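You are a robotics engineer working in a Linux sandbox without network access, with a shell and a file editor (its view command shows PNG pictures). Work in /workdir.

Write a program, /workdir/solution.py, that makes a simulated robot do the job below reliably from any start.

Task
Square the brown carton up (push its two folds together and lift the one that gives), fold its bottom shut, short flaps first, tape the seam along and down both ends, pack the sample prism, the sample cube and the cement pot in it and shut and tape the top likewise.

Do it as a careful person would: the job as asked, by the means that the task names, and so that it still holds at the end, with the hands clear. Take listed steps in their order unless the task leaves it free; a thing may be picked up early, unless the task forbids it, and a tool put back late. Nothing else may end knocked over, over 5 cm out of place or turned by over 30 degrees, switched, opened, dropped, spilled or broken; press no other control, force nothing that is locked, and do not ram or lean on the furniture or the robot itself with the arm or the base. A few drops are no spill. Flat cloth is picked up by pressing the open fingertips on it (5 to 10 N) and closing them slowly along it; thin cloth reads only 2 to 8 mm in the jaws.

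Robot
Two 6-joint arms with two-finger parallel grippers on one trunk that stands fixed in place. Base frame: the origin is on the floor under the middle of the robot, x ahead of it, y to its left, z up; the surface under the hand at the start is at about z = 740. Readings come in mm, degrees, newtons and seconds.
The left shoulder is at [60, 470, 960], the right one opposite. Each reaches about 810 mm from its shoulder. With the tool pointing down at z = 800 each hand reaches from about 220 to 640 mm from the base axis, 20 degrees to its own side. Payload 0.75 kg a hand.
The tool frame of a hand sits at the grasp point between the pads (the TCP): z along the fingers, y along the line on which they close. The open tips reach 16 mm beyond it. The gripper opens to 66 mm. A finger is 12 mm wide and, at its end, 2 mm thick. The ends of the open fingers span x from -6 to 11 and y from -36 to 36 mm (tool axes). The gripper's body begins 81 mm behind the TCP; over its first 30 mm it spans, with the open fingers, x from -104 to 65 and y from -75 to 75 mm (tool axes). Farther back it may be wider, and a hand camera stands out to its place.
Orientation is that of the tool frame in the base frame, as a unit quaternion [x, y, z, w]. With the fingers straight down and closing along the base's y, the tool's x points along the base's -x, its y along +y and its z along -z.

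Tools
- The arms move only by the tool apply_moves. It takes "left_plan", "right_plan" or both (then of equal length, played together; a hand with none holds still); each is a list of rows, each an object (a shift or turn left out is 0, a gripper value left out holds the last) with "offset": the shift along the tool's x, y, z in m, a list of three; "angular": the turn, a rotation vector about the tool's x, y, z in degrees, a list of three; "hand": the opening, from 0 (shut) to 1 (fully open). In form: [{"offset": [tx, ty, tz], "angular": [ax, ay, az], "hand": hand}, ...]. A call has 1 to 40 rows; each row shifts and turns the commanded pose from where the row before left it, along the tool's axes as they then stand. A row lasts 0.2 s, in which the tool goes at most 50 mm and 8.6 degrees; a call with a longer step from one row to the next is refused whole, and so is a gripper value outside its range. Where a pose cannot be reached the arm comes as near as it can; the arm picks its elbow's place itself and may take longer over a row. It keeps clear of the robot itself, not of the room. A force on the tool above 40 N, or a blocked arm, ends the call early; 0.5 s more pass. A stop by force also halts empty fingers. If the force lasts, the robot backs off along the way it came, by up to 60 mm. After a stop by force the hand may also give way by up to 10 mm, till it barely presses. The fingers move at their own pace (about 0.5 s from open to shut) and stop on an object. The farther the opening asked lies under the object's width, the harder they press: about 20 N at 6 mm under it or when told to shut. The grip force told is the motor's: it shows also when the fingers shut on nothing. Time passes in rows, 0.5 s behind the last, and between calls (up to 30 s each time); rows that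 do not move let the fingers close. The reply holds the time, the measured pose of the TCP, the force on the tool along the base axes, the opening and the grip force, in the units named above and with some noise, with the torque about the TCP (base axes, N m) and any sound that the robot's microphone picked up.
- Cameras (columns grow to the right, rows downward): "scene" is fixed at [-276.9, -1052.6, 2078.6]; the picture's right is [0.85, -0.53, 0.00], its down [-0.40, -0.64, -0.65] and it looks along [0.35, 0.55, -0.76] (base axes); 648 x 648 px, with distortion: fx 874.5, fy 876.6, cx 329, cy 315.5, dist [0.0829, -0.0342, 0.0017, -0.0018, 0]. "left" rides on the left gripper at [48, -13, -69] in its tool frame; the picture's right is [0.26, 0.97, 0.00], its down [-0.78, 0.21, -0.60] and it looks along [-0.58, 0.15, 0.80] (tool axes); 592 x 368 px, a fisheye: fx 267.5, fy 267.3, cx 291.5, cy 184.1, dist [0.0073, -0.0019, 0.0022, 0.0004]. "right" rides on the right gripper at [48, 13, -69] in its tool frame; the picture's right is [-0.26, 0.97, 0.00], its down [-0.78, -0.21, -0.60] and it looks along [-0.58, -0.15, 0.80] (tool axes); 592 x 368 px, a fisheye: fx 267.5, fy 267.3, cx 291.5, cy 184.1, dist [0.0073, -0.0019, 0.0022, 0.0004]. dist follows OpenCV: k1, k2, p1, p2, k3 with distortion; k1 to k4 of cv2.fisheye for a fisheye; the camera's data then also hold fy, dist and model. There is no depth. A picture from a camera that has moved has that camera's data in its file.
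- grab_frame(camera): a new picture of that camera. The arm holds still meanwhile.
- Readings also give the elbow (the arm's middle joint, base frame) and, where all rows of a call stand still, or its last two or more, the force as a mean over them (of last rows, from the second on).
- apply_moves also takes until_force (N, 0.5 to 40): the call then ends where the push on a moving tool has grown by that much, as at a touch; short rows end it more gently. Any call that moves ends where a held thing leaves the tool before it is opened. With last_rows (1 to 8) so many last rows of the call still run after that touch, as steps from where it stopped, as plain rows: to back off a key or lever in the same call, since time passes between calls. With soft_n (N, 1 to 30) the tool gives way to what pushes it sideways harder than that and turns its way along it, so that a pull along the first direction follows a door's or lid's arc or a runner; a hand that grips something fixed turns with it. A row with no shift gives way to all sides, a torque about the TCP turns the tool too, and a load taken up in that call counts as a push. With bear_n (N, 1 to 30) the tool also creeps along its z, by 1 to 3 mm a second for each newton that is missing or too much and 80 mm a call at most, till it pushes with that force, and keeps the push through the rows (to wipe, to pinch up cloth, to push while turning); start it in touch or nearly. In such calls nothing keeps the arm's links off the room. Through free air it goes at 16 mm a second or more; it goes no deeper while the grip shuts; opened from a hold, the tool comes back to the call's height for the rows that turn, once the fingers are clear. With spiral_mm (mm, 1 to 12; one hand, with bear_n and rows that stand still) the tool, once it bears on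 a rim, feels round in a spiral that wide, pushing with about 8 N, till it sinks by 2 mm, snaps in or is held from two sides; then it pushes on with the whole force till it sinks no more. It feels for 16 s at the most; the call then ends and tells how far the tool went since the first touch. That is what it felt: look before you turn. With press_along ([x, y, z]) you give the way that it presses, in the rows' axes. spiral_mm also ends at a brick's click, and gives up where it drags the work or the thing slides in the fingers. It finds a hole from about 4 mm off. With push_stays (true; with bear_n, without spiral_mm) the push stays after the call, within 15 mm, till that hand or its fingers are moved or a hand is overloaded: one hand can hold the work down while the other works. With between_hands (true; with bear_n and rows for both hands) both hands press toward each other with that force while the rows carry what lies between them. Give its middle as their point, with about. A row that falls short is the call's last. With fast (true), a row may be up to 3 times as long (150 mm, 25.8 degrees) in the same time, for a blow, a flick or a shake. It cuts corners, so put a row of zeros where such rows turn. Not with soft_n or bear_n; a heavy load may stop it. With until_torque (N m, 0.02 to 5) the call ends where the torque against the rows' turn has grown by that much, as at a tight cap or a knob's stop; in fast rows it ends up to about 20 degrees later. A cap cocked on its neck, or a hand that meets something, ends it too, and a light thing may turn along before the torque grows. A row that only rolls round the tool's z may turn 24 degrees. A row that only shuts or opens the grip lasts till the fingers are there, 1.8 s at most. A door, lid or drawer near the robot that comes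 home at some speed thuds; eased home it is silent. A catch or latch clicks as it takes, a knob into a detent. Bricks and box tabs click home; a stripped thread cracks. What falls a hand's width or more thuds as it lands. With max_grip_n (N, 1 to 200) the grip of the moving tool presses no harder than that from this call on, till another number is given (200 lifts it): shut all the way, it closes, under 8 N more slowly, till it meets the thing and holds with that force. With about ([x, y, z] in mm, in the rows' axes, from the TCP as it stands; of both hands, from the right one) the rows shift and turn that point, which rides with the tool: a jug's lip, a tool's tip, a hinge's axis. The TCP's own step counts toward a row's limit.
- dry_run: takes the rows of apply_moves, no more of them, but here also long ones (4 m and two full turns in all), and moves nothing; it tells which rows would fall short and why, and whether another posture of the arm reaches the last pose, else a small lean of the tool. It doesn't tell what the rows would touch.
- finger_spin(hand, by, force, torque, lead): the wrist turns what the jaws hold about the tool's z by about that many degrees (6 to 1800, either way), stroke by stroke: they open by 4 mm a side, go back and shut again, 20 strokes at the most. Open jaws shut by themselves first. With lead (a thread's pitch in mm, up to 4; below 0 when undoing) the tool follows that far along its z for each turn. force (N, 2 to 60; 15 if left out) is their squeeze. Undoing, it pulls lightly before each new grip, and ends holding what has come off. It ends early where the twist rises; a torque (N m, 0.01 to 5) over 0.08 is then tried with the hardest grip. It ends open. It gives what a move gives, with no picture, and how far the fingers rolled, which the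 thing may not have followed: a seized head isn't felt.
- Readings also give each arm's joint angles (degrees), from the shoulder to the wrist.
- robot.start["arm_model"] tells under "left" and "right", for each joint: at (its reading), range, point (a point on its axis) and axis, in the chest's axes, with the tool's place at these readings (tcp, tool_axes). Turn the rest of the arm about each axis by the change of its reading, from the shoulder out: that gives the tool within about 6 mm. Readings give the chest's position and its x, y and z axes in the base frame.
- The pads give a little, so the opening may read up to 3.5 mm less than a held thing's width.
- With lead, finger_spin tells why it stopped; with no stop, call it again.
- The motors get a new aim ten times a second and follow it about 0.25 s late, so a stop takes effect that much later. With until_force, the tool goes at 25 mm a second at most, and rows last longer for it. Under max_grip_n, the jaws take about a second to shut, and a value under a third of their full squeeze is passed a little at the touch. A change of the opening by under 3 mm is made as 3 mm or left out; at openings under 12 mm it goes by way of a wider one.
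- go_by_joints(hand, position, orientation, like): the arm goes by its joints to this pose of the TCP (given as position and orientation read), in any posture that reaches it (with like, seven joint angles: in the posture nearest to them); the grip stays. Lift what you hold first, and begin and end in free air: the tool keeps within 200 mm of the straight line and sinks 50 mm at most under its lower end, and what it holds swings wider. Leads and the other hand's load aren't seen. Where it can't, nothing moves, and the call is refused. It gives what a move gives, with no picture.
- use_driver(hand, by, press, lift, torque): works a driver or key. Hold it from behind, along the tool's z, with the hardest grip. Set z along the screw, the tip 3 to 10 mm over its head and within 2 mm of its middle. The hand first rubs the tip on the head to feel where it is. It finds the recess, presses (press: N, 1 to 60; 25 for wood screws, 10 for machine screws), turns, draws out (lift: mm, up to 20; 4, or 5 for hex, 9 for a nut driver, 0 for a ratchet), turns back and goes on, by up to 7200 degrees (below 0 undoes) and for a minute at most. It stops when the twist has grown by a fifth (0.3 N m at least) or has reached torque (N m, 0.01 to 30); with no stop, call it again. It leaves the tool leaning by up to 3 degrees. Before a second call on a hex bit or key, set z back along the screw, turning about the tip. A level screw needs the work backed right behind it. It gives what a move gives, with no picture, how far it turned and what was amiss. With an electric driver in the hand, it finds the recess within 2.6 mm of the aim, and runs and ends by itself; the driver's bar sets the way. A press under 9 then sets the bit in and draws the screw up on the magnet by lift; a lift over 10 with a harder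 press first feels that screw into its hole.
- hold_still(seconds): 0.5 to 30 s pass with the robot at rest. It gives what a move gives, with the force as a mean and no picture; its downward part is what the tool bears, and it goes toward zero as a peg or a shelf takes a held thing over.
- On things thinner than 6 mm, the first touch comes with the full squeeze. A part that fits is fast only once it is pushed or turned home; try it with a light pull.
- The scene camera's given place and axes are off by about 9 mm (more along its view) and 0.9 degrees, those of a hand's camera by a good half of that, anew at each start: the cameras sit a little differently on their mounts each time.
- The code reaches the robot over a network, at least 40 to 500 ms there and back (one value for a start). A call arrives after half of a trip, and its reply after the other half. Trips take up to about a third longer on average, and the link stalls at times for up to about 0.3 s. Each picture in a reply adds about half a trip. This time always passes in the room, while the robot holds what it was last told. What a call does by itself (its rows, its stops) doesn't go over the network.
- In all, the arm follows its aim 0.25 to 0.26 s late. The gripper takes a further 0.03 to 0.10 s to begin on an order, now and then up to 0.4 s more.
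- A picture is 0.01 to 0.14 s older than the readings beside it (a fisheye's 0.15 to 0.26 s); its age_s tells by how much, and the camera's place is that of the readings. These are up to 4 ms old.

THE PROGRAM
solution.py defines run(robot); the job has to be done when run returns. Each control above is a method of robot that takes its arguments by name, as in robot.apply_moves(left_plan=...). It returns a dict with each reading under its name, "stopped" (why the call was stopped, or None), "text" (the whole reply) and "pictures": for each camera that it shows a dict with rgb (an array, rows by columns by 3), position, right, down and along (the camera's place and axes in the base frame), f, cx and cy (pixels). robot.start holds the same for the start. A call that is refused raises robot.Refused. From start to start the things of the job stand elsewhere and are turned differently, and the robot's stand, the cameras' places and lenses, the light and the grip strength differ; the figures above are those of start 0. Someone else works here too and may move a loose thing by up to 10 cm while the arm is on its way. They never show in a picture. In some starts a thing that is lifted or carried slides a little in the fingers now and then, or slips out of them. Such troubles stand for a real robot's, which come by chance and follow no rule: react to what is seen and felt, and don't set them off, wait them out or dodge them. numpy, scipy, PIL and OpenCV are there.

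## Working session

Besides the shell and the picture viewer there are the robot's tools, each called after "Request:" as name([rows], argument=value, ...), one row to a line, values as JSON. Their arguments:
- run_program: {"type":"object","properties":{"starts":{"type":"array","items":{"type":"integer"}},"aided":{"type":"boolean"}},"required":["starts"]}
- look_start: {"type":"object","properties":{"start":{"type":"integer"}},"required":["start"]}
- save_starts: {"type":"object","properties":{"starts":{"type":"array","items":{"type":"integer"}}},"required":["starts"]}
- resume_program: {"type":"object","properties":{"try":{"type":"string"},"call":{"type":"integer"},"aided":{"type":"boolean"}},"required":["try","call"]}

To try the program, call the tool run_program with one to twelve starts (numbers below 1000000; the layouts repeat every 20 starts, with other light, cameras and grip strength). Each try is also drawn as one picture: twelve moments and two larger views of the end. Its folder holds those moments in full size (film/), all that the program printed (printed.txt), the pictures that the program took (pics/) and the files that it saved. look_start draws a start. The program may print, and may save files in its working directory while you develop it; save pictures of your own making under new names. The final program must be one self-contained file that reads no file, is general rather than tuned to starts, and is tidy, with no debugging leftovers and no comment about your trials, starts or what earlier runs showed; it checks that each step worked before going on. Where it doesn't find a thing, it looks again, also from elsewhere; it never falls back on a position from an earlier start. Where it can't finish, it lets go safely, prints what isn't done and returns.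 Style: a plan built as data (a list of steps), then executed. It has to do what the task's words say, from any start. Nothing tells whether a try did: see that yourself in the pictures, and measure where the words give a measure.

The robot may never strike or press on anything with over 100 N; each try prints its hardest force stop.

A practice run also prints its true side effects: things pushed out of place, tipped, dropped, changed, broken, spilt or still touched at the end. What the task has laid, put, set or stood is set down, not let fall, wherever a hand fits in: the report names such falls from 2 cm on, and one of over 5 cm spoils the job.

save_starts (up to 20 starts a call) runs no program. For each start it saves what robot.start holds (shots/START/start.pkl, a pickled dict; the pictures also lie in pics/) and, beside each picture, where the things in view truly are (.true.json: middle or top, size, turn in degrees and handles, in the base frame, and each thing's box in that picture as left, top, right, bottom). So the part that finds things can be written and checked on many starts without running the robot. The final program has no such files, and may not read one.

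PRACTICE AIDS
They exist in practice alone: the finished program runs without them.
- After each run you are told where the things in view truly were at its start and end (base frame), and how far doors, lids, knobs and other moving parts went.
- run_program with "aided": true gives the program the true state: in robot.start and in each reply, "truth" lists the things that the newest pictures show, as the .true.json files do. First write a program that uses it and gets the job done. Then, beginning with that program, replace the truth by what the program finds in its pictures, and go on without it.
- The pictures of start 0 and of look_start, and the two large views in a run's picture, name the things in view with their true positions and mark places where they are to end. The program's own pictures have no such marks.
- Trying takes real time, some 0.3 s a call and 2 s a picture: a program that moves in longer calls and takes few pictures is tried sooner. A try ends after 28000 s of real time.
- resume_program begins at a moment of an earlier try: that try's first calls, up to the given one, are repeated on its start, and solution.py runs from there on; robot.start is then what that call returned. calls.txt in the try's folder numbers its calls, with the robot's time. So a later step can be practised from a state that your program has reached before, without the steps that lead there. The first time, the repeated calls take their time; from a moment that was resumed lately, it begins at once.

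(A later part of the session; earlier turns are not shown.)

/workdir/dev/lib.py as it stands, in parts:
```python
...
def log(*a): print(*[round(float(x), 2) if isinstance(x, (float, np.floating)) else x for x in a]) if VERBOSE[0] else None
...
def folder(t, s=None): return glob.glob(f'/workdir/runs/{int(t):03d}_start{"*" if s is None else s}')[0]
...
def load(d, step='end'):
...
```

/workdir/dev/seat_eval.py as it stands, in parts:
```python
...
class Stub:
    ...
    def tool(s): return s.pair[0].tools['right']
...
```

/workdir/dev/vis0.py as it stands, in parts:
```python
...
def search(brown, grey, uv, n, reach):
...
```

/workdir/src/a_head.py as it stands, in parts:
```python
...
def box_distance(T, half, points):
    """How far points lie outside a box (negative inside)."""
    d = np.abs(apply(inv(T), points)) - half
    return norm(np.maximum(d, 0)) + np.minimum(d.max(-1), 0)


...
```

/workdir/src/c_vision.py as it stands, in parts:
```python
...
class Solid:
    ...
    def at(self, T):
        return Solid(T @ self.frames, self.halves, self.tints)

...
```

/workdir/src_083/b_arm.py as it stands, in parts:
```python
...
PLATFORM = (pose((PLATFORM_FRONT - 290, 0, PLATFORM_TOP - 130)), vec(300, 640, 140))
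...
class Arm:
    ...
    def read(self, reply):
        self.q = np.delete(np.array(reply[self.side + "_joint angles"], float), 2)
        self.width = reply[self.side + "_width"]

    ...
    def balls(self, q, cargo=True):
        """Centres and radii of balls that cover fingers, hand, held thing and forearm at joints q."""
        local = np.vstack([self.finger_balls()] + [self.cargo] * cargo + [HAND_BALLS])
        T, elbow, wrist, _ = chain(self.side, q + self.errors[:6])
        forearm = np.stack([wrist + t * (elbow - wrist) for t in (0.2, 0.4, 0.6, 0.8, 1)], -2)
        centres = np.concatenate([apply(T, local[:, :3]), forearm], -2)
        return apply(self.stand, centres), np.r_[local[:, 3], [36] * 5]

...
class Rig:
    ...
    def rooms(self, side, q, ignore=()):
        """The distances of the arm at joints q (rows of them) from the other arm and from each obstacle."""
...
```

View /workdir/tmp/s.png

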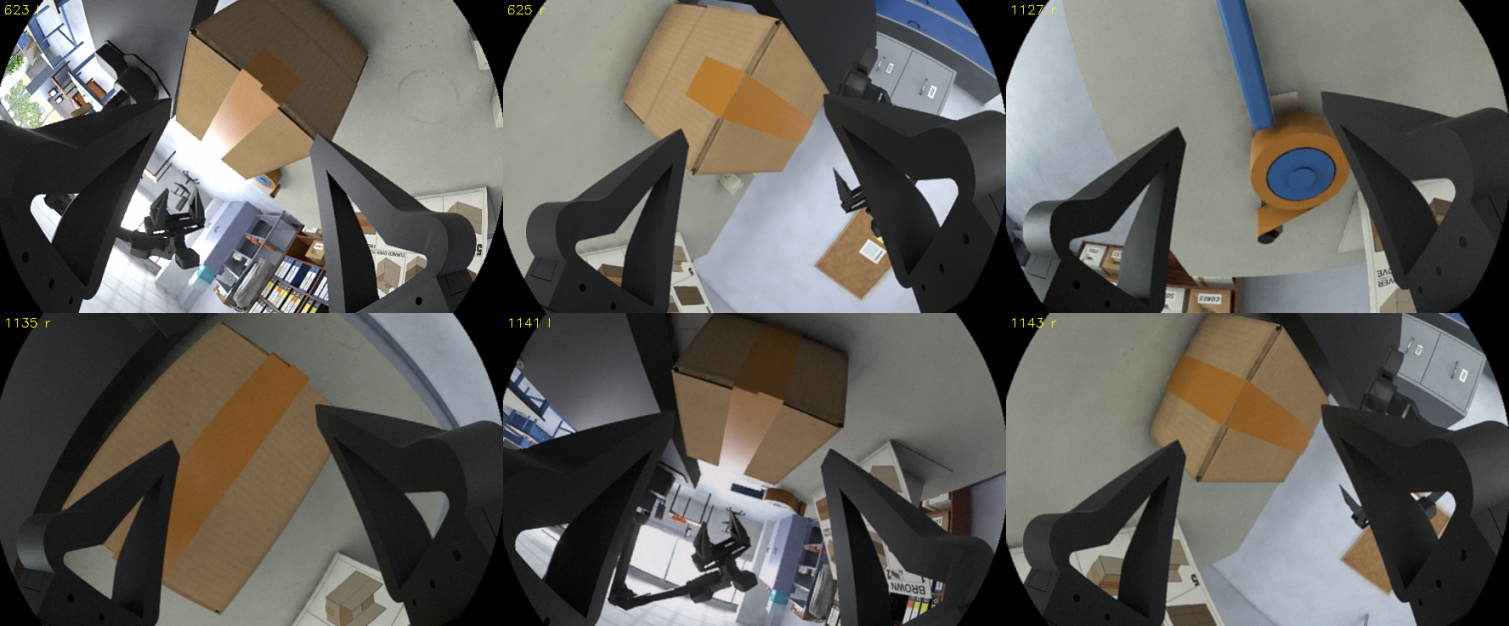

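```bash
cd /workdir && grep -n "tint\b\|def sample" -A0 src/c_vision.py | head; sed -n '/^TINTS/,/^$/p;/def tint/,/def sees/p' src/c_vision.py | head -50; sed -n 30,38p runs/092_start10/calls.txt | cut -c1-200; dev/r runs/092_start7 | awk '/TROUBLE/{print NR}' 
```

```text
4:    """A picture with its camera; each tint is an image that is high on things of that colour."""
--
29:    def tint(self, name):
--
41:    def sample(self, name, uv):
42:        return ndimage.map_coordinates(self.tint(name), [uv[..., 1], uv[..., 0]], order=1, mode="nearest")
--
136:def block(centre, half, tint, yaw=0):
137:    return Solid([level(*centre, yaw)], [half], [tint])
--
    def tint(self, name):
        if name not in self.tints:
            red, green, blue = cv2.split(cv2.GaussianBlur((self.rgb * self.gains).astype(np.float32), (0, 0), 0.6))
            total = red + green + blue + 20
            self.tints[name] = {"brown": lambda: (red - blue) / total,
                                "orange": lambda: np.maximum((red - blue) / total - 0.15, 0),
                                "blue": lambda: np.maximum((blue - red) / total, 0),
                                "red": lambda: np.maximum((red - green) / total - 0.05, 0),
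                                "grey": lambda: 0.5 * np.log(total),
                                "light": lambda: total / np.percentile(total, 75)}[name]()
        return self.tints[name]

    def sample(self, name, uv):
        return ndimage.map_coordinates(self.tint(name), [uv[..., 1], uv[..., 0]], order=1, mode="nearest")

    def lens(self, P):
        """Pixels of points in the camera's frame."""
        k = self.dist
        if self.fisheye:
            r = np.maximum(norm(P[..., :2]), 1e-9)
            t = np.minimum(np.arctan2(r, P[..., 2]), 1.6)
            t2 = t * t
            scale = t * (1 + t2 * (k[0] + t2 * (k[1] + t2 * (k[2] + t2 * k[3])))) / r
            return P[..., :2] * scale[..., None] * self.focal + self.centre
        x, y = np.moveaxis(P[..., :2] / np.maximum(P[..., 2:], 1e-6), -1, 0)
        r2 = np.minimum(x * x + y * y, 1.2)
        scale = 1 + r2 * (k[0] + r2 * (k[1] + r2 * k[4]))
        return np.stack([x * scale + 2 * k[2] * x * y + k[3] * (r2 + 2 * x * x),
                         y * scale + k[2] * (r2 + 2 * y * y) + 2 * k[3] * x * y], -1) * self.focal + self.centre

    def project(self, points):
        return self.lens(apply(inv(self.T), points))

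    def rays(self, uv):
        flat, k = (uv - self.centre) / self.focal, self.dist
        if self.fisheye:
            t = r = np.maximum(norm(flat), 1e-9)
            for _ in range(5):
                t2 = t * t
                t = r / (1 + t2 * (k[0] + t2 * (k[1] + t2 * (k[2] + t2 * k[3]))))
            P = np.column_stack([flat * (np.sin(t) / r)[:, None], np.cos(t)])
        else:
            P = np.column_stack([flat, np.ones(len(flat))])
            for _ in range(6):
                P[:, :2] -= (self.lens(P) - uv) / self.focal
        return unit(P) @ self.T[:3, :3].T

    def framed(self, uv, border=4):
        return ((uv > border) & (uv < self.size - 1 - border)).all(-1)

30 40.4 s go_by_joints
31 42.6 s go_by_joints
32 43.7 s hold_still
33 43.8 s grab_frame
34 45.9 s go_by_joints
35 47.0 s go_by_joints
36 49.4 s go_by_joints
37 51.7 s go_by_joints
38 52.8 s hold_still
```

```bash
cd /workdir && dev/r runs/092_start7 | awk '{a[NR]=$0} /TROUBLE/{for(i=NR-34;i<=NR;i++) print a[i]; exit}' | cut -c1-150
```

```text
(no output)
```

```bash
cd /workdir && dev/r /workdir/runs/092_start7 2>&1 | tail -3; grep -E "  roll |TROUBLE" runs/092_start7/log.txt | awk '{a[NR]=$0} /TROUBLE/{for(i=NR-36;i<=NR;i++) print a[i]; exit}' | sed -E "s/ +/ /g; s/\. / /g; s/\.\]/]/g; s/\[ /[/g; s/'rip'/r/g; s/, /,/g; s/ tilt 90//; s/ cent / /; s/\.0//g;s/ roll//" | cut -c1-150
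```

```text
(135.5,4,-57,-3.2,0,-6.3,-5) sw 20.7/20.3 rk -5.9 at [142 1 4] pitch -58 true [143 -2 3] ['snap'] 193, 0.65
(170,2,-50) sw 20.8/20.3 rk -6.1 at [172 -1 2] pitch -50 true [172 -5 0] ['snap'] 234, 0.72
(300,12,-50) sw 20.6/19.7 rk -6.1 at [299 -1 14] pitch -50 true [300 -3 12] ['snap'] 227, 0.62
[889] (-156,15,-86) sw 22.4/22.2 rk -0.8 at [-155 -2 15] pitch -79 true [-157 -2 9] [] [402,-76,797] yaw -89 90 87
[893] (-138,15,-86) sw 22.3/21.8 rk -0.7 at [-137 -1 15] pitch -82 true [-139 0 8] [] [402,-76,797] yaw -89 90 87
[897] (-135.5,15,-86,3,0,6.3) sw 22.6/21.7 rk 4.8 at [-132 -5 12] pitch -79 true [-133 -2 5] [r] [402,-76,797] yaw -89 90 87
[904] (-135.5,28,-82,3.5,0,6.3) sw 22.2/22.1 rk 5.4 at [-132 -1 24] pitch -79 true [-135 -1 18] [] [402,-76,797] yaw -89 90 87
[911] (-135.5,40,-78,3.5,0,6.3) sw 22.7/22.5 rk 5.9 at [-133 -1 36] pitch -77 true [-134 -1 30] [] [402,-76,797] yaw -89 90 87
[915] (-135.5,50,-74,3.5,0,6.3) sw 22.6/21.7 rk 5.8 at [-133 0 46] pitch -75 true [-132 2 39] [] [402,-76,797] yaw -89 90 87
[919] (-135.5,57,-70,2,0,5) sw 22.6/22.2 rk 5.2 at [-132 3 53] pitch -70 true [-133 2 47] [] [402,-76,797] yaw -89 90 87
[923] (-135.5,66,-66,0.5,0,2) sw 22.1/21.9 rk 0.4 at [-129 3 61] pitch -68 true [-133 2 57] [] [402,-76,797] yaw -89 90 87
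[927] (-122,74,-63) sw 22.1/21.9 rk -0.1 at [-122 0 72] pitch -63 true [-123 -1 68] [] [402,-76,797] yaw -89 90 87
[931] (-108,72,-62) sw 22/21.9 rk -0.2 at [-112 -0 74] pitch -61 true [-117 -2 72] [] [402,-76,797] yaw -89 90 87
[935] (-108,68,-62,0.7,5,0.7) sw 22.2/22.2 rk -0.1 at [-106 0 71] pitch -62 true [-110 -2 68] ['snap',r] [402,-76,797] yaw -89 90 90
[939] (-104,68,-62,1,8,3.3) sw 22.2/21.7 rk 3.8 at [-106 0 70] pitch -61 true [-109 -1 68] ['snap',r] [402,-76,797] yaw -89 90 90
[943] (-88,68,-62,1,10,5.5) sw 22.6/21.9 rk 5.9 at [-92 -2 72] pitch -61 true [-93 -2 68] ['snap',r,r] [402,-76,797] yaw -89 90 90
[947] (-68,68,-63,1,10,6.3) sw 22.4/21.9 rk 5.7 at [-70 0 72] pitch -63 true [-72 -0 68] ['snap',r,r,r] [402,-76,797] yaw -89 90 90
[955] (-40,67,-62,1,10,6.3) sw 22.4/21.7 rk 5.8 at [-45 1 71] pitch -61 true [-48 1 68] [r] [402,-76,797] yaw -89 90 90
[959] (0,67,-60,1,10,6.3) sw 22.5/21.9 rk 5.8 at [-4 1 71] pitch -59 true [-7 -0 69] [r,r] [402,-76,797] yaw -89 90 90
[963] (40,67,-58,1,9,6.3) sw 22.6/21.9 rk 6.2 at [36 1 70] pitch -57 true [36 -1 67] [r,r,r] [402,-76,797] yaw -89 90 90
[967] (75,68,-52,0.5,7,6.3) sw 22.7/21.8 rk 6.1 at [72 1 70] pitch -51 true [72 -1 67] [r,r,r,r,r] [402,-76,797] yaw -89 90 90
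[971] (100,68,-45,0.5,5.5,6.3) sw 22.4/22.3 rk 5.5 at [101 2 67] pitch -45 true [98 -3 68] [r,r,r,r,r,r,r] [402,-76,797] yaw -89 90 90
[975] (112,68,-38,0.5,4.5,6) sw 22.5/21.4 rk 5.3 at [114 0 67] pitch -39 true [113 -1 67] [r,r,r,r,r,r,r] [402,-76,797] yaw -89 90 90
[979] (114,69,-35,0,3,4) sw 22.7/21.9 rk 3.6 at [116 -0 66] pitch -36 true [114 -3 68] [] [402,-76,797] yaw -89 90 90
[983] (116,69,-35,0,1.5,1) sw 22.8/22.2 rk 0.3 at [119 1 66] pitch -36 true [116 -2 68] [] [402,-76,797] yaw -89 90 90
[987] (120,72,-35,0,0,-1.5) sw 22.7/21.8 rk -1.1 at [119 1 71] pitch -35 true [116 -1 74] [] [402,-76,797] yaw -89 90 90
[991] (139,68,-35) sw 22.8/22 rk -1.1 at [139 1 68] pitch -35 true [136 -2 70] [] [402,-76,797] yaw -89 90 90
[995] (141,48,-35) sw 22.8/21.9 rk -1.1 at [143 1 47] pitch -35 true [141 -2 48] [] [402,-76,797] yaw -89 90 90
[999] (135.5,46,-35,-2.5,0,-3.5,-2) sw 21.8/20.6 rk -4.7 at [138 2 42] pitch -36 true [138 0 42] [] [402,-76,797] yaw -89 90 90
[1003] (135.5,46,-35,-4.5,0,-6,-4) sw 21.1/20 rk -6.2 at [138 -1 43] pitch -36 true [139 -4 42] [r] [402,-76,797] yaw -89 90 90
[1007] (135.5,36,-35,-5.5,0,-6.3,-6) sw 20.9/20.2 rk -6.3 at [138 -3 35] pitch -36 true [138 -6 35] [r] [402,-76,797] yaw -89 90 90
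[1011] (135.5,26,-35,-5.5,0,-6.3,-6) sw 20.9/19.7 rk -6.4 at [138 -3 24] pitch -36 true [138 -5 24] [r] [402,-76,797] yaw -89 90 90
[1015] (135.5,15,-35,-5.5,0,-6.3,-6) sw 20.9/20.2 rk -6.3 at [138 -3 13] pitch -36 true [138 -6 13] [r,r] [402,-76,797] yaw -89 89 90
[1019] (135.5,4,-35,-5.5,0,-6.3,-6) sw 21/20.1 rk -6.3 at [138 -3 2] pitch -36 true [138 -6 2] [] [402,-76,797] yaw -89 89 90
[1023] (135.5,4,-42,-3.2,0,-6.3,-5) sw 20.8/19.8 rk -6.4 at [139 -0 2] pitch -43 true [138 -3 3] [] [402,-76,797] yaw -89 89 90
[1027] (135.5,4,-50,-3.2,0,-6.3,-5) sw 20.8/19.9 rk -6.2 at [140 1 3] pitch -51 true [139 -2 4] ['snap'] [402,-76,797] yaw -89 89 90
[1031] (135.5,4,-57,-3.2,0,-6.3,-5) sw 21/20.1 rk -5.9 at [142 2 5] pitch -58 true [143 -0 3] ['snap'] [402,-76,797] yaw -89 89 90
[1035] (170,2,-50) sw 20.9/20.1 rk -6 at [171 -0 2] pitch -50 true [171 -4 0] ['snap'] [402,-76,797] yaw -89 89 90
[1039] (300,12,-50) sw 20.9/20 rk -6.1 at [299 -1 13] pitch -50 true [299 -4 11] ['snap'] [402,-76,797] yaw -89 89 90
[1040] TROUBLE the tape has not gone on in one strip
```

```bash
cd /workdir && cat src/b_arm.py | sed -n '150,431p'
```

```text
        return torque / STIFFNESS - weight * SAG + 0.85 * way * (FRICTION + LOADED_FRICTION * np.abs(weight - torque))

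    def set_aim(self, q, push=NONE):
        unrubbed = q + self.lead(q, push, 0)
        self.way = np.clip(self.way + np.clip((unrubbed - self.unrubbed) / 0.3, -0.7, 0.7), -1, 1)
        self.aim, self.push, self.unrubbed, self.sent = q, push, unrubbed, q + self.lead(q, push, self.way)

    def row(self, q, push, opening):
        """Advances the aim and gives the row of apply_moves that does so."""
        before = forward(self.side, self.sent)
        self.set_aim(q, push)
        step = inv(before) @ forward(self.side, self.sent)
        row = {"offset": (step[:3, 3] / 1000).tolist(), "angular": rotvec(step).tolist()}
        return row if opening is None else dict(row, hand=float(opening))

    def compliance(self, direction):
        """Millimetres that the contact point yields for each newton along a direction."""
        give = self.lead(self.aim, direction, 0) - self.lead(self.aim, NONE, 0)
        return (apply(self.tool(self.aim + give), self.contact) - apply(self.goal, self.contact)) @ direction

    def finger_balls(self):
        half = FINGER_BALLS + (0, self.width / 2, 0, 0)
        return np.vstack([half, half * (1, -1, 1, 1)])

    def balls(self, q, cargo=True):
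        """Centres and radii of balls that cover fingers, hand, held thing and forearm at joints q."""
        local = np.vstack([self.finger_balls()] + [self.cargo] * cargo + [HAND_BALLS])
        T, elbow, wrist, _ = chain(self.side, q + self.errors[:6])
        forearm = np.stack([wrist + t * (elbow - wrist) for t in (0.2, 0.4, 0.6, 0.8, 1)], -2)
        centres = np.concatenate([apply(T, local[:, :3]), forearm], -2)
        return apply(self.stand, centres), np.r_[local[:, 3], [36] * 5]

    def bulk(self, cargo):
        """Balls (x, y, z, radius) that cover the whole arm as it stands, the fingers first."""
        _, elbow, wrist, _ = chain(self.side, self.q + self.errors[:6])
        centres = np.vstack([np.linspace(shoulder(self.side), elbow, 7), np.linspace(elbow, wrist, 7)[1:3]])
        upper = np.column_stack([apply(self.stand, centres), (65, 60, 55, 55, 55, 65, 65, 55, 45)])
        return np.vstack([np.column_stack(self.balls(self.q, cargo)), upper])


class Rig:
    """Moves both arms, takes pictures and keeps free travel clear of the known things."""

    def __init__(self, robot):
        self.robot = robot
        self.arms = {side: Arm(side, robot.start) for side in SIDES}
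        self.scene_shift = np.eye(4)
        self.gains = {}
        self.heard = []

    def obstacles(self):
        """Boxes to keep clear of, by name: each a pose and half sizes."""
        return {"platform": PLATFORM, "table": TABLE_TOP}

    def call(self, control, **arguments):
        try:
            reply = getattr(self.robot, control)(**arguments)
        except self.robot.Refused as refusal:
            log('refused', control, refusal)  #dev
            raise Trouble(f"{control} was refused: {refusal}") from refusal
        record(self, control, reply)  #dev
        if "left_width" in reply:
            for arm in self.arms.values():
                arm.read(reply)
        self.heard += str(reply.get("heard") or "").replace(",", " ").split()
        return reply

    def play(self, paths, openings=None, **options):
        """Runs rows of (joint angles, push) for one arm or both."""
        count = max(map(len, paths.values()))
        for first in range(0, count, 40):
            plans = {side + "_plan": [self.arms[side].row(*path[min(i, len(path) - 1)], (openings or {}).get(side))
                                      for i in range(first, min(count, first + 40))] for side, path in paths.items()}
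            try:
                reply = self.call("apply_moves", **plans, **options)
                fault = reply["stopped"] or next((f"{key}: {reply[key]}" for key in reply if "out of reach" in key), None)
            except Trouble as refusal:
                fault = str(refusal)
            if fault:
                for side in paths:
                    self.relax(side)
                raise Trouble(fault.split(";")[0])

    def relax(self, side):
        """Commands the arm to stay where it is, so that its command is known again."""
        self.arms[side].let_be()
        try:
            self.swing(side, self.arms[side].aim)
        except Trouble:
            self.arms[side].let_be()

    def swing(self, side, q):
        arm = self.arms[side]
        before = dict(vars(arm))
        arm.set_aim(q)
        T = forward(side, arm.sent)
        try:
            reply = self.call("go_by_joints", hand=side, position=T[:3, 3].tolist(), like=np.insert(arm.sent, 2, 0).tolist(),
                              orientation=Rotation.from_matrix(T[:3, :3]).as_quat().tolist())
        except Trouble:
            vars(arm).update(before)
            raise
        if reply["stopped"] or np.abs(arm.q - q).max() > 12:
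            arm.let_be()
            raise Trouble(reply["stopped"] or f"the {side} arm took another posture")

    def move(self, speed=25, turn=5, rest=1, opening=None, **targets):
        """Straight moves through waypoints, each a pose or (pose, push); speeds are for one row."""
        legs = {side: [w if isinstance(w, tuple) else (w, NONE) for w in (way if isinstance(way, list) else [way])]
                for side, way in targets.items()}
        paths = {side: [(self.arms[side].aim, self.arms[side].push)] for side in legs}
        for k in range(max(map(len, legs.values()))):
            starts = {side: (self.arms[side].tool(path[-1][0]), path[-1][1]) for side, path in paths.items()}
            ends = {side: way[min(k, len(way) - 1)] for side, way in legs.items()}
            rows = 1
            for side in legs:
                distance, angle = gap(starts[side][0], ends[side][0])
                strain = norm(ends[side][1] - starts[side][1])
                rows = max(rows, int(np.ceil(max((distance + strain) / speed, (distance + 7 * strain) / 36, angle / turn))))
            for side, path in paths.items():
                (A, f), (B, g) = starts[side], ends[side]
                for t in np.arange(1, rows + 1) / rows:
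                    path.append((self.arms[side].nearest_joints(blend(A, B, t), path[-1][0]), f + t * (g - f)))
        self.play({side: path[1:] + path[-1:] * rest for side, path in paths.items()}, dict.fromkeys(legs, opening))

    def shift(self, side, *steps, speed=20):
        """Moves a hand by one shift after another."""
        T = self.arms[side].goal
        self.move(speed=speed, **{side: [shifted(T, by) for by in np.cumsum(steps, 0)]})

    def settle(self, side, T, push=NONE, axes=(1, 1, 1)):
        """Brings a hand in free air onto a pose by its readings; gives the trim that this took."""
        trim = NONE
        for _ in range(4):
            self.move(speed=8, rest=2, **{side: (shifted(T, trim), push)})
            miss = (T[:3, 3] - self.arms[side].tool()[:3, 3]) * axes
            if norm(miss) < 0.8 or norm(miss) > 12:
                break
            trim = trim + 0.8 * miss
        return trim

    def feel(self, side, T, push=NONE):
        """Lowers a hand in small steps onto what it should meet at pose T; gives by how much higher it meets it."""
        arm, lags = self.arms[side], []
        for above in range(10, -11, -2):
            self.move(speed=12, rest=2, **{side: (shifted(T, above * Z), push)})
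            lags.append(arm.tool()[2, 3] - arm.goal[2, 3])
            if lags[-1] - min(lags) > 3:
                break
        log('  feel', side, np.round(lags, 1), arm.tool()[2, 3] - T[2, 3])  #dev
        return arm.tool()[2, 3] - T[2, 3]

    def grip(self, side, opening, force=200):
        arm = self.arms[side]
        self.play({side: [(arm.aim, arm.push)] * (6 if force < 200 else 3)}, {side: opening}, max_grip_n=force)
        return arm.width

    def rooms(self, side, q, ignore=()):
        """The distances of the arm at joints q (rows of them) from the other arm and from each obstacle."""
        centres, radii = self.arms[side].balls(q)
        other = self.arms[SIDES[side == "left"]]
        there, sizes = other.balls(other.q)
        rooms = [(norm(centres[..., None, :] - there) - sizes).min(-1) - 10]
        rooms += [box_distance(*box, centres) for name, box in self.obstacles().items() if name not in ignore]
        return np.nan_to_num(np.stack(rooms, -1) - radii[:, None], nan=-1e3).min(-2)

    def clearance(self, side, q, ignore=()):
        return self.rooms(side, q, ignore).min(-1)

    def route(self, side, q):
        """Joint waypoints to q that keep clear of everything, the plainest first."""
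        start = self.arms[side].aim
        need = np.minimum(18, self.rooms(side, np.array([start, q])).min(0) - 3)

        def raised(p, by):
            return np.maximum(p - (0, by, 0, 0, 0, 0), LIMITS[:, 0] + 5)

        lifts = (15, 30, 45)
        options = [[]] + [[raised(p, by)] for by in lifts for p in (start, q)]
        options += [[raised(start, by), raised(q, by)] for by in lifts]
        options += [[raised(start, a), HOME, raised(q, b)] for a in (0, 30) for b in (0, 30)]
        rated = []
        for vias in options:
            stops = [start] + vias + [q]
            rooms = self.rooms(side, np.vstack([np.linspace(a, b, 30) for a, b in zip(stops, stops[1:])])).min(0)
            if (rooms >= need).all():
                yield stops[1:]
            rated.append(((rooms - np.minimum(0, need - 12)).min(), stops[1:]))
        room, stops = max(rated, key=lambda r: r[0])
        if room > 0:
            yield stops

    def travel(self, side, goal, wrist_up=False):
        """Takes an arm through free air to joint angles or to a tool pose."""
        arm = self.arms[side]
        q = arm.joints(goal, wrist_up) if goal.ndim == 2 else goal
        if joint_margin(q) < 0.5:
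            raise Trouble(f"the {side} arm cannot reach {np.round(goal[:3, 3]) if goal.ndim == 2 else 'that posture'}")
        fault = Trouble(f"no free way for the {side} arm")
        for attempt in range(3):
            stops = next(itertools.islice(self.route(side, q), attempt, None), None)
            if stops is None:
                break
            try:
                for stop in stops:
                    (self.carry if len(arm.cargo) else self.stride)(side, stop)
                return
            except Trouble as trouble:
                fault = trouble
                if len(arm.cargo):
                    break
        raise fault

    def stride(self, side, q):
        start = self.arms[side].aim
        parts = int(np.ceil((np.abs(q - start) / vec(50, 40, 40, 100, 70, 180)).max() + 1e-6))
        for stop in np.linspace(start, q, parts + 1)[1:]:
            self.swing(side, stop)

    def carry(self, side, q):
        """Like stride, but in slow rows, for a hand that holds something."""
        start = self.arms[side].aim
        poses = forward(side, np.linspace(start, q, 21))
        distance, angle = gap(poses[:-1], poses[1:])
        rows = int(np.ceil(max(distance.max() * 20 / 25, angle.max() * 20 / 5, np.abs(q - start).max() / 8, 1)))
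        self.play({side: [(p, NONE) for p in np.linspace(start, q, rows + 1)[1:]] + [(q, NONE)]})

    def go_home(self, *sides):
        for side in sides or SIDES:
            self.travel(side, HOME)

    def look(self, camera, cargo=True):
        """A new picture, with the camera's true pose and the parts of the robot that may hide things."""
        if camera in SIDES:
            self.call("hold_still", seconds=0.5)
        view = View(self.call("grab_frame", camera=camera)["pictures"][camera])
        hiding = [arm.bulk(cargo) for arm in self.arms.values()]
        if camera in SIDES:
            arm = self.arms[camera]
            view.q, view.T = arm.q, arm.tool() @ arm.mount
            hiding[SIDES.index(camera)] = hiding[SIDES.index(camera)][:2 * len(FINGER_BALLS) + len(arm.cargo) * cargo]
        else:
            view.given, view.T = view.T, view.T @ self.scene_shift
        view.camera, view.hiding = camera, np.vstack(hiding)
        if camera not in self.gains:
            self.gains[camera] = view.table_gains()
        view.gains = self.gains[camera]
        keep_view(self, view)  #dev
        return view

    def viewpoints(self, side, target, places, room=30):
        """Joint angles, and for each its place's number, that put the hand's camera at places, facing a target."""
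        arm = self.arms[side]
        along = unit(target - places)
        right = unit(np.cross(along, Z + 0.01 * X))
        R = np.stack([right, np.cross(along, right), along], -1)[:, None] @ spin(2, np.arange(0, 360, 20)) @ spin(0, -14)
        tools = pose(places[:, None], R).reshape(-1, 4, 4) @ inv(arm.mount)
        q = np.vstack([arm.joints(tools, up) for up in (False, True)])
        index = np.tile(np.repeat(np.arange(len(places)), R.shape[1]), 2)
        fine = easy(q) & (joint_margin(q) > 8) & (q[:, 1] > -62) & (q[:, 2] > 35) & (q[:, 2] < 148)
        q, index = q[fine], index[fine]
        fine = self.clearance(side, q) > room
        return q[fine], index[fine]

    def face(self, side, target, wish):
        """Turns a hand's camera to a target, from the free place nearest to the one wished."""
        places = wish + grid(span(120, 60), span(120, 60), (-30, 0, 40, 90))
        q, index = self.viewpoints(side, target, places)
        cost = norm(places[index] - wish) + np.abs(q - self.arms[side].aim) @ vec(0.3, 0.3, 0.3, 0.5, 0.5, 0.2)
        for k in np.argsort(cost)[:3]:
            try:
                return self.travel(side, q[k])
            except Trouble:
                if len(self.arms[side].cargo):
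                    raise
        raise Trouble(f"the {side} hand finds no place to look from")

    def look_at(self, side, target, wish):
        self.face(side, target, wish)
        return self.look(side)
```

```bash
cd /workdir && cat > dev/up.py <<'E'
import glob,re,sys
for pat in sys.argv[1:]:
  for d in sorted(glob.glob(f'/workdir/runs/{pat}')):
    out='';on=False
    for l in open(d+'/log.txt'):
        if '===== tape' in l: out=d[-11:].lstrip('/')+' '+l.split()[3][:3]
        m=re.search(r"roll \((.*?)\).* at \[(.*?)\] pitch (\S+) true (\[.*?\]|None) (\[.*?\])",l)
        if m:
            w=[float(x) for x in m[1].split(',')]; at=[float(x) for x in m[2].split()]; t=[float(x) for x in m[4][1:-1].split()] if m[4]!='None' else at
            if w[0]==-135.5 and w[1]==15:
                if 'rip' in m[5]: out+=f' took {w[3]:.0f} z{t[2]:.0f}({at[2]:.0f}) |'
            elif w[0]==-135.5: out+=f' {t[2]:.0f}'+'r'*m[5].count('rip')
            elif w[:2]==[-108,68]: out+=f' | top {t[0]:.0f}({at[0]:.0f}) '+'r'*m[5].count('rip')+'S'*m[5].count('snap')
            elif w[:2]==[-104,68]: print(out,f'{t[0]:.0f}','r'*m[5].count('rip')+'S'*m[5].count('snap'))
E
python3 dev/up.py '089*' '091*' '092*'; grep -n "^\[3[0-9]\]" runs/092_start10/log.txt | cut -c1-100; python3 - <<'E'
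import pickle,numpy as np
exec(open('/workdir/dev/lib.py').read())
job,views=load(folder(92,10))
for v in views:
    if 20<v.n<50 and v.camera=='left': print(v.n,v.q.round(),v.tools['left'][:3,3].round())
E
```

```text
091_start2 bot took 4 z15(13) | 27r 42rr 52rr 57 64 | top -103(-105) r -100 r
091_start3 bot took 4 z9(11) | 24r 33r 45rr 52 59 | top -111(-106) r -112 r
091_start3 top took 4 z12(13) | 25r 36r 47rr 54 62 | top -108(-105) r -106 r
091_start5 bot took 3 z13(12) | 29r 40r 47rr 56 63 | top -110(-106) r -100 rr
091_start5 top took 3 z17(16) | 26r 38rr 48rr 57 64 | top -106(-105) r -98 rr
091_start6 bot took 3 z13(11) | 26r 38rr 52rr 57 64 | top -107(-107) r -97 rr
091_start6 top took 3 z17(14) | 28r 42rr 49rr 59 64 | top -105(-104) r -94 r
092_start0 bot took 3 z18(10) | 34r 49rr 60rrr 62 70 | top -108(-104) r -106 r
092_start0 top took 4 z18(10) | 33 45r 60rr 65 70 | top -106(-103) r -104 r
092_start1 bot took 5 z22(22) | 28 41r 49r 56 64 | top -103(-105) r -96 r
092_start1 bot took 4 z21(20) | 26 41r 51r 58 63 | top -99(-103) r -99 r
092_start1 bot took 4 z15(13) | 22r 37r 48rr 56 62 | top -97(-102) r -98 r
092_start1 top took 4 z12(10) | 24r 37r 48rr 56 63 | top -101(-105) r -100 rr
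092_start10 bot took 3 z14(12) | 31r 40rr 52rr 60 67 | top -96(-103) r -88 r
092_start10 top took 3 z18(18) | 29 51r 51r 60 66 | top -95(-102)  -85 r
092_start2 bot took 3 z12(10) | 24r 40r 50rr 58 65 | top -100(-106) r -99 r
092_start2 top took 4 z14(12) | 28r 41rr 50rr 59 65 | top -100(-103)  -96 r
092_start7 bot took 3 z7(14) | 21r 30r 41rr 48 57 | top -113(-110) r -111 r
092_start7 top took 3 z5(12) | 18 30 39 47 57 | top -110(-106) rS -109 rS
092_start7 top took 3 z5(11) | 18r 34r 40r 48 57 | top -110(-108) r -108 r
092_start8 bot took 3 z10(12) | 25r 35r 45r 53 61 | top -114(-108) r -114 r
092_start8 top took 3 z7(9) | 23r 37r 44r 53 60 | top -112(-106) r -111 r
092_start8 top took 3 z13(14) | 26 37r 47r 55 60 | top -113(-107) r -112 r
092_start8 top took 3 z10(11) | 28 36 44 55 60 | top -113(-107) rS -112 rS
092_start8 top took 3 z13(14) | 26r 39r 46r 54 60 | top -114(-108) r -111 r
092_start8 top took 3 z5(6) | 22r 37r 46r 53 61 | top -112(-108) r -112 r
3:[34]   ! {'stopped': 'stopped (left hand): the force on the tool passed its limit at 40 N (the rea
25 [  45.   44.   63. -112.  -58. -135.] [369. -82. 927.]
29 [  56.   24.  103. -104.  -27.  148.] [268. -36. 891.]
33 [ 85.  51.  45. -44.  66. -75.] [ 234. -161.  941.]
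39 [ 70.  18. 104. 113. -19. 132.] [287. -38. 948.]
43 [ 68.  50.  44.   5.  44. 145.] [ 308. -188.  929.]
47 [  57.   29.  105.  -17.  -16. -111.] [334. -50. 885.]
```

```bash
cd /workdir && sed -n '1,149p' src/b_arm.py | grep -v '^\s*$' | sed -n '1,135p'; grep -c . runs/092_start10/calls.txt; ls runs/092_start10; grep -h "stopped'" runs/0[6-9]*/log.txt | cut -c1-110 | sort | uniq -c | head -20
```

```text
# ---------------------------------------------------------------------------------------- arms
SIDES = ("left", "right")
SIGN = {"left": -1, "right": 1}
UPPER_ARM, UPPER_BEND, FOREARM, HAND = 305.9, 11.25, 300.0, 199.7
REACH = 594.0                                           # of the wrist, from the shoulder
LIMITS = np.array([[-175, 175], [-104, 70], [2, 178], [-175, 175], [-105, 126], [-175, 175]], float)
HOME = vec(0, -20, 90, 0, 100, 0)
STIFFNESS = np.radians([60, 240, 200, 60, 125, 22])     # N m a degree
SAG = vec(0, 0.18, 0.11, 0.68, 0.26, 2.0)               # degrees a N m of the arm's own weight
FRICTION = vec(0.12, 0.12, 0.15, 0.13, 0.14, 0.18)      # degrees
LOADED_FRICTION = vec(0, 0.097, 0.056, 0, 0.25, 0)      # degrees a N m
# Spread of an arm's errors: six joint zeros, its stand's pose, its camera's pose.
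ERROR_SPREAD = vec(2, 2, 2, 5, 2, 2, 4, 4, 4, 0.5, 0.5, 0.5, 6, 4, 6, 0.5, 0.5, 0.5)
FINGERTIP = vec(2.5, 0, 16)
# Balls (x, y, z, radius) that cover a finger, from its pad outward, and the rest of the hand.
FINGER_BALLS = np.array([(3, 2, 12, 7), (4, 5, 1, 9), (7, 9, -12, 12), (10, 14, -29, 16), (12, 22, -52, 21),
                         (-7, 8, -27, 13), (-12, 13, -50, 19)], float)
HAND_BALLS = np.array([(0, 52, -102, 25), (0, -52, -102, 25), (0, 0, -108, 32), (-80, 0, -102, 28),
                       (-45, 0, -125, 26), (48, 0, -88, 24), (0, 0, -152, 38), (0, 0, -200, 38)], float)
PLATFORM_FRONT, PLATFORM_TOP = 172.0, 848.0             # of the slab that the arms stand on
PLATFORM = (pose((PLATFORM_FRONT - 290, 0, PLATFORM_TOP - 130)), vec(300, 640, 140))
TABLE_TOP = (pose((500, 0, TABLE - 200)), vec(1000, 1500, 200))
def shoulder(side):
    return vec(60, -470 * SIGN[side], 960)
def chain(side, q):
    """Tool pose, elbow, wrist and joint axes for joint angles (one set or rows of them)."""
    s = SIGN[side]
    waist = spin(2, s * q[..., 0])
    fore = waist @ spin(1, q[..., 1] + q[..., 2])
    rolled = fore @ spin(2, s * q[..., 3])
    tool = rolled @ spin(1, q[..., 4]) @ spin(2, s * q[..., 5])
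    elbow = shoulder(side) + UPPER_ARM * (waist @ spin(1, q[..., 1] + UPPER_BEND))[..., 2]
    wrist = elbow + FOREARM * fore[..., 2]
    axes = [s * waist[..., 2], waist[..., 1], waist[..., 1], s * fore[..., 2], rolled[..., 1], s * tool[..., 2]]
    return pose(wrist + HAND * tool[..., 2], tool), elbow, wrist, np.stack(axes, -2)
def forward(side, q):
    return chain(side, q)[0]
def inverse(side, T, wrist_up):
    """Joint angles for tool poses, with the wrist bent down or up; NaN where out of reach."""
    s, k = SIGN[side], -1 if wrist_up else 1
    w = T[..., :3, 3] - HAND * T[..., :3, 2] - shoulder(side)
    d = np.where((norm(w) > 60) & (norm(w) < UPPER_ARM + FOREARM - 1), norm(w), np.nan)
    waist, line = atand(w[..., 1], w[..., 0]), atand(norm(w[..., :2]), w[..., 2])
    upper = line - np.degrees(np.arccos((UPPER_ARM ** 2 + d * d - FOREARM ** 2) / (2 * UPPER_ARM * d)))
    fore = line + np.degrees(np.arccos((FOREARM ** 2 + d * d - UPPER_ARM ** 2) / (2 * FOREARM * d)))
    M = np.swapaxes(spin(2, waist) @ spin(1, fore), -1, -2) @ T[..., :3, :3]
    return np.stack([s * waist, upper - UPPER_BEND, fore - upper + UPPER_BEND,
                     s * atand(k * M[..., 1, 2], k * M[..., 0, 2]),
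                     k * np.degrees(np.arccos(np.clip(M[..., 2, 2], -1, 1))),
                     s * atand(k * M[..., 2, 1], -k * M[..., 2, 0])], -1)
def joint_margin(q):
    return np.nan_to_num(np.minimum(q - LIMITS[:, 0], LIMITS[:, 1] - q), nan=-1).min(-1)
def easy(q):
    """Whether postures are clear of the joints' ends and of the straight wrist."""
    return (joint_margin(q) > 3) & (np.abs(q[..., 4]) > 15)
def pointing(place, toward, down, roll=0, at=FINGERTIP):
    """The tool pose that points along a heading, dips by `down` and has its point `at` on `place`."""
    z = unit(toward) * cosd(down) - Z * sind(down)
    y = unit(np.cross(Z, toward))
    R = np.column_stack([np.cross(y, z), y, z]) @ spin(2, roll)
    return pose(place - R @ at, R)
class Arm:
    """One arm: its measured errors, how it sags and yields, and what it was last told."""
    def __init__(self, side, reply):
        self.side = side
        self.set_errors(np.zeros(18))
        self.read(reply)
        self.contact = FINGERTIP                        # where pushes act, in the tool frame
        self.load = (0.0, NONE)                         # a held thing's weight and centre
        self.cargo = np.zeros((0, 4))                   # balls that cover a held thing
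        self.let_be()
    def set_errors(self, errors):
        self.errors = errors
        self.stand = pose(shoulder(self.side)) @ small(errors[6:12]) @ pose(-shoulder(self.side))
        s = SIGN[self.side]
        along = unit((-0.577, -0.1535 * s, 0.802))
        down = unit(np.cross(along, (-0.257 * s, 0.966, 0)))
        self.mount = small(errors[12:]) @ pose((48, 12.7 * s, -70), np.column_stack([np.cross(down, along), down, along]))
    def read(self, reply):
        self.q = np.delete(np.array(reply[self.side + "_joint angles"], float), 2)
        self.width = reply[self.side + "_width"]
    def let_be(self):
        """Takes the joints as they stand for the aim."""
        self.aim, self.push, self.way = self.q.copy(), NONE, np.zeros(6)
        self.sent = self.unrubbed = self.aim + self.lead(self.aim, NONE, self.way)
    def tool(self, q=None):
        """The true tool pose at joint readings (the present ones if none are given)."""
        return self.stand @ forward(self.side, (self.q if q is None else q) + self.errors[:6])
    @property
    def goal(self):
        return self.tool(self.aim)
    @property
    def tip(self):
        return apply(self.tool(), self.contact)
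    def joints(self, T, wrist_up=False):
        return inverse(self.side, inv(self.stand) @ T, wrist_up) - self.errors[:6]
    def nearest_joints(self, T, near):
        both = near + wrap(np.array([self.joints(T, up) for up in (False, True)]) - near)
        q = both[np.argmin(np.abs(both - near).sum(1))]
        if joint_margin(q) < 0.5 or np.abs(q - near).max() > 35:
            raise Trouble(f"the {self.side} arm cannot reach {np.round(T[:3, 3])}")
        return q
    def stretch(self, T):
        return norm(T[:3, 3] - HAND * T[:3, 2] - apply(self.stand, shoulder(self.side)))
    def within_reach(self, pose_at, lean=0):
        """pose_at(angle) for the least angle, from `lean` on, that brings the wrist within reach."""
        for angle in np.arange(lean, lean + 60, 0.5):
            if self.stretch(pose_at(angle)) < REACH:
                return pose_at(angle)
        raise Trouble(f"the {self.side} arm cannot reach that far")
    def lead(self, q, push, way):
        """How far the command must lie beyond joint angles q to hold them and to push as asked."""
        T, elbow, wrist, axes = chain(self.side, q)
        pivots = np.array([shoulder(self.side)] * 2 + [elbow] + [wrist] * 3)
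        def lever(point):
            return np.cross(axes, point - pivots) / 1000
        weight = -7.55 * lever(apply(T, (-10, 0, -112)))[:, 2] - 7.36 * lever((elbow + wrist) / 2)[:, 2] * (np.arange(6) < 3)
        torque = lever(apply(T, self.contact)) @ push + lever(apply(T, self.load[1]))[:, 2] * self.load[0]
1099
calls.txt
dev.pkl
film
film.png
log.txt
pics
printed.txt
solution.py
      1 [191]   ! {'stopped': 'stopped in row 7 (left hand): the held thing left the tool; the commanded pose is now t
      1 [203]   ! {'stopped': 'stopped in row 3 (right hand): the force on the tool passed its limit at 48 N (the read
      1 [211]   ! {'stopped': 'stopped in row 8 (left hand): the held thing left the tool; the commanded pose is now t
      1 [228]   ! {'stopped': 'stopped in row 8 (left hand): the held thing left the tool; the commanded pose is now t
      1 [266]   ! {'stopped': 'stopped in row 5 (left hand): the held thing left the tool; the commanded pose is now t
      1 [34]   ! {'stopped': 'stopped (left hand): the force on the tool passed its limit at 40 N (the readings are fr
      1 [400]   ! {'stopped': 'stopped in row 5 (right hand): the held thing left the tool; the commanded pose is now 
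      1 [549]   ! {'stopped': 'stopped in row 5 (right hand): the held thing left the tool; the commanded pose is now 
      1 [658]   ! {'stopped': 'stopped in row 2 (right hand): the force on the tool passed its limit at 40 N (the read
      1 [673]   ! {'stopped': 'stopped in row 15 (right hand): the held thing left the tool; the commanded pose is now
      1 [702]   ! {'stopped': 'stopped in row 6 (left hand): the held thing left the tool; the commanded pose is now t
      1 [847]   ! {'stopped': 'stopped in row 14 (right hand): the held thing left the tool; the commanded pose is now
```

```bash
cd /workdir && python3 - <<'E'
exec(open('/workdir/dev/lib.py').read())
job,views=load(folder(92,10),'survey')
a=[v.q for v in views if v.n==33][0]; b=[v.q for v in views if v.n==39][0]
job.unknown={}; job.carton=None
print(job.left.errors[:6])
for t in np.linspace(0,1,9):
    q=a+t*(b-a); c,r=job.left.balls(q); d=box_distance(*PLATFORM,c)-r
    print(t,q.round(),job.left.tool(q)[:3,3].round(),job.rooms('left',q[None])[0].round(), c[d.argmin()].round())
E
python3 - <<'E'
import pickle
s=pickle.load(open('/workdir/shots/0/start.pkl','rb')); print([k for k in s])
E
```

```text
[ 2.27 -0.15  0.63 -8.99 -0.49  3.56]
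0.0 [ 85.  51.  45. -44.  66. -75.] [ 236. -165.  944.] [268.  61. 179.] [ 107. -152.  947.]
0.125 [ 83.  47.  52. -25.  56. -49.] [ 201. -170.  910.] [287.  19. 133.] [ 195. -149.  880.]
0.25 [ 81.  43.  60.  -5.  45. -23.] [ 166. -174.  902.] [300.  12. 130.] [ 139. -170.  877.]
0.375 [79. 39. 67. 15. 34.  3.] [ 142. -179.  915.] [271.  33. 151.] [ 175. -176.  898.]
0.5 [78. 34. 75. 34. 24. 29.] [ 141. -181.  940.] [290.  42. 160.] [ 154. -170.  907.]
0.625 [76. 30. 82. 54. 13. 55.] [ 164. -174.  964.] [286.  65. 183.] [ 150. -168.  930.]
0.75 [74. 26. 89. 73.  2. 81.] [ 205. -151.  977.] [301.  83. 194.] [220. -23. 962.]
0.875 [ 72.  22.  97.  93.  -8. 106.] [ 252. -107.  972.] [338.  64. 182.] [186.   2. 950.]
1.0 [ 70.  18. 104. 113. -19. 132.] [288. -41. 948.] [364.  76. 176.] [169.   8. 962.]
['stopped', 'text', 'clock', 'left_position', 'left_orientation', 'left_force', 'left_moment', 'left_width', 'left_gripper_force', 'left_joint angles', 'left_elbow', 'right_position', 'right_orientation', 'right_force', 'right_moment', 'right_width', 'right_gripper_force', 'right_joint angles', 'right_elbow', 'chest position', 'chest axes', 'pictures', 'arm_model']
```

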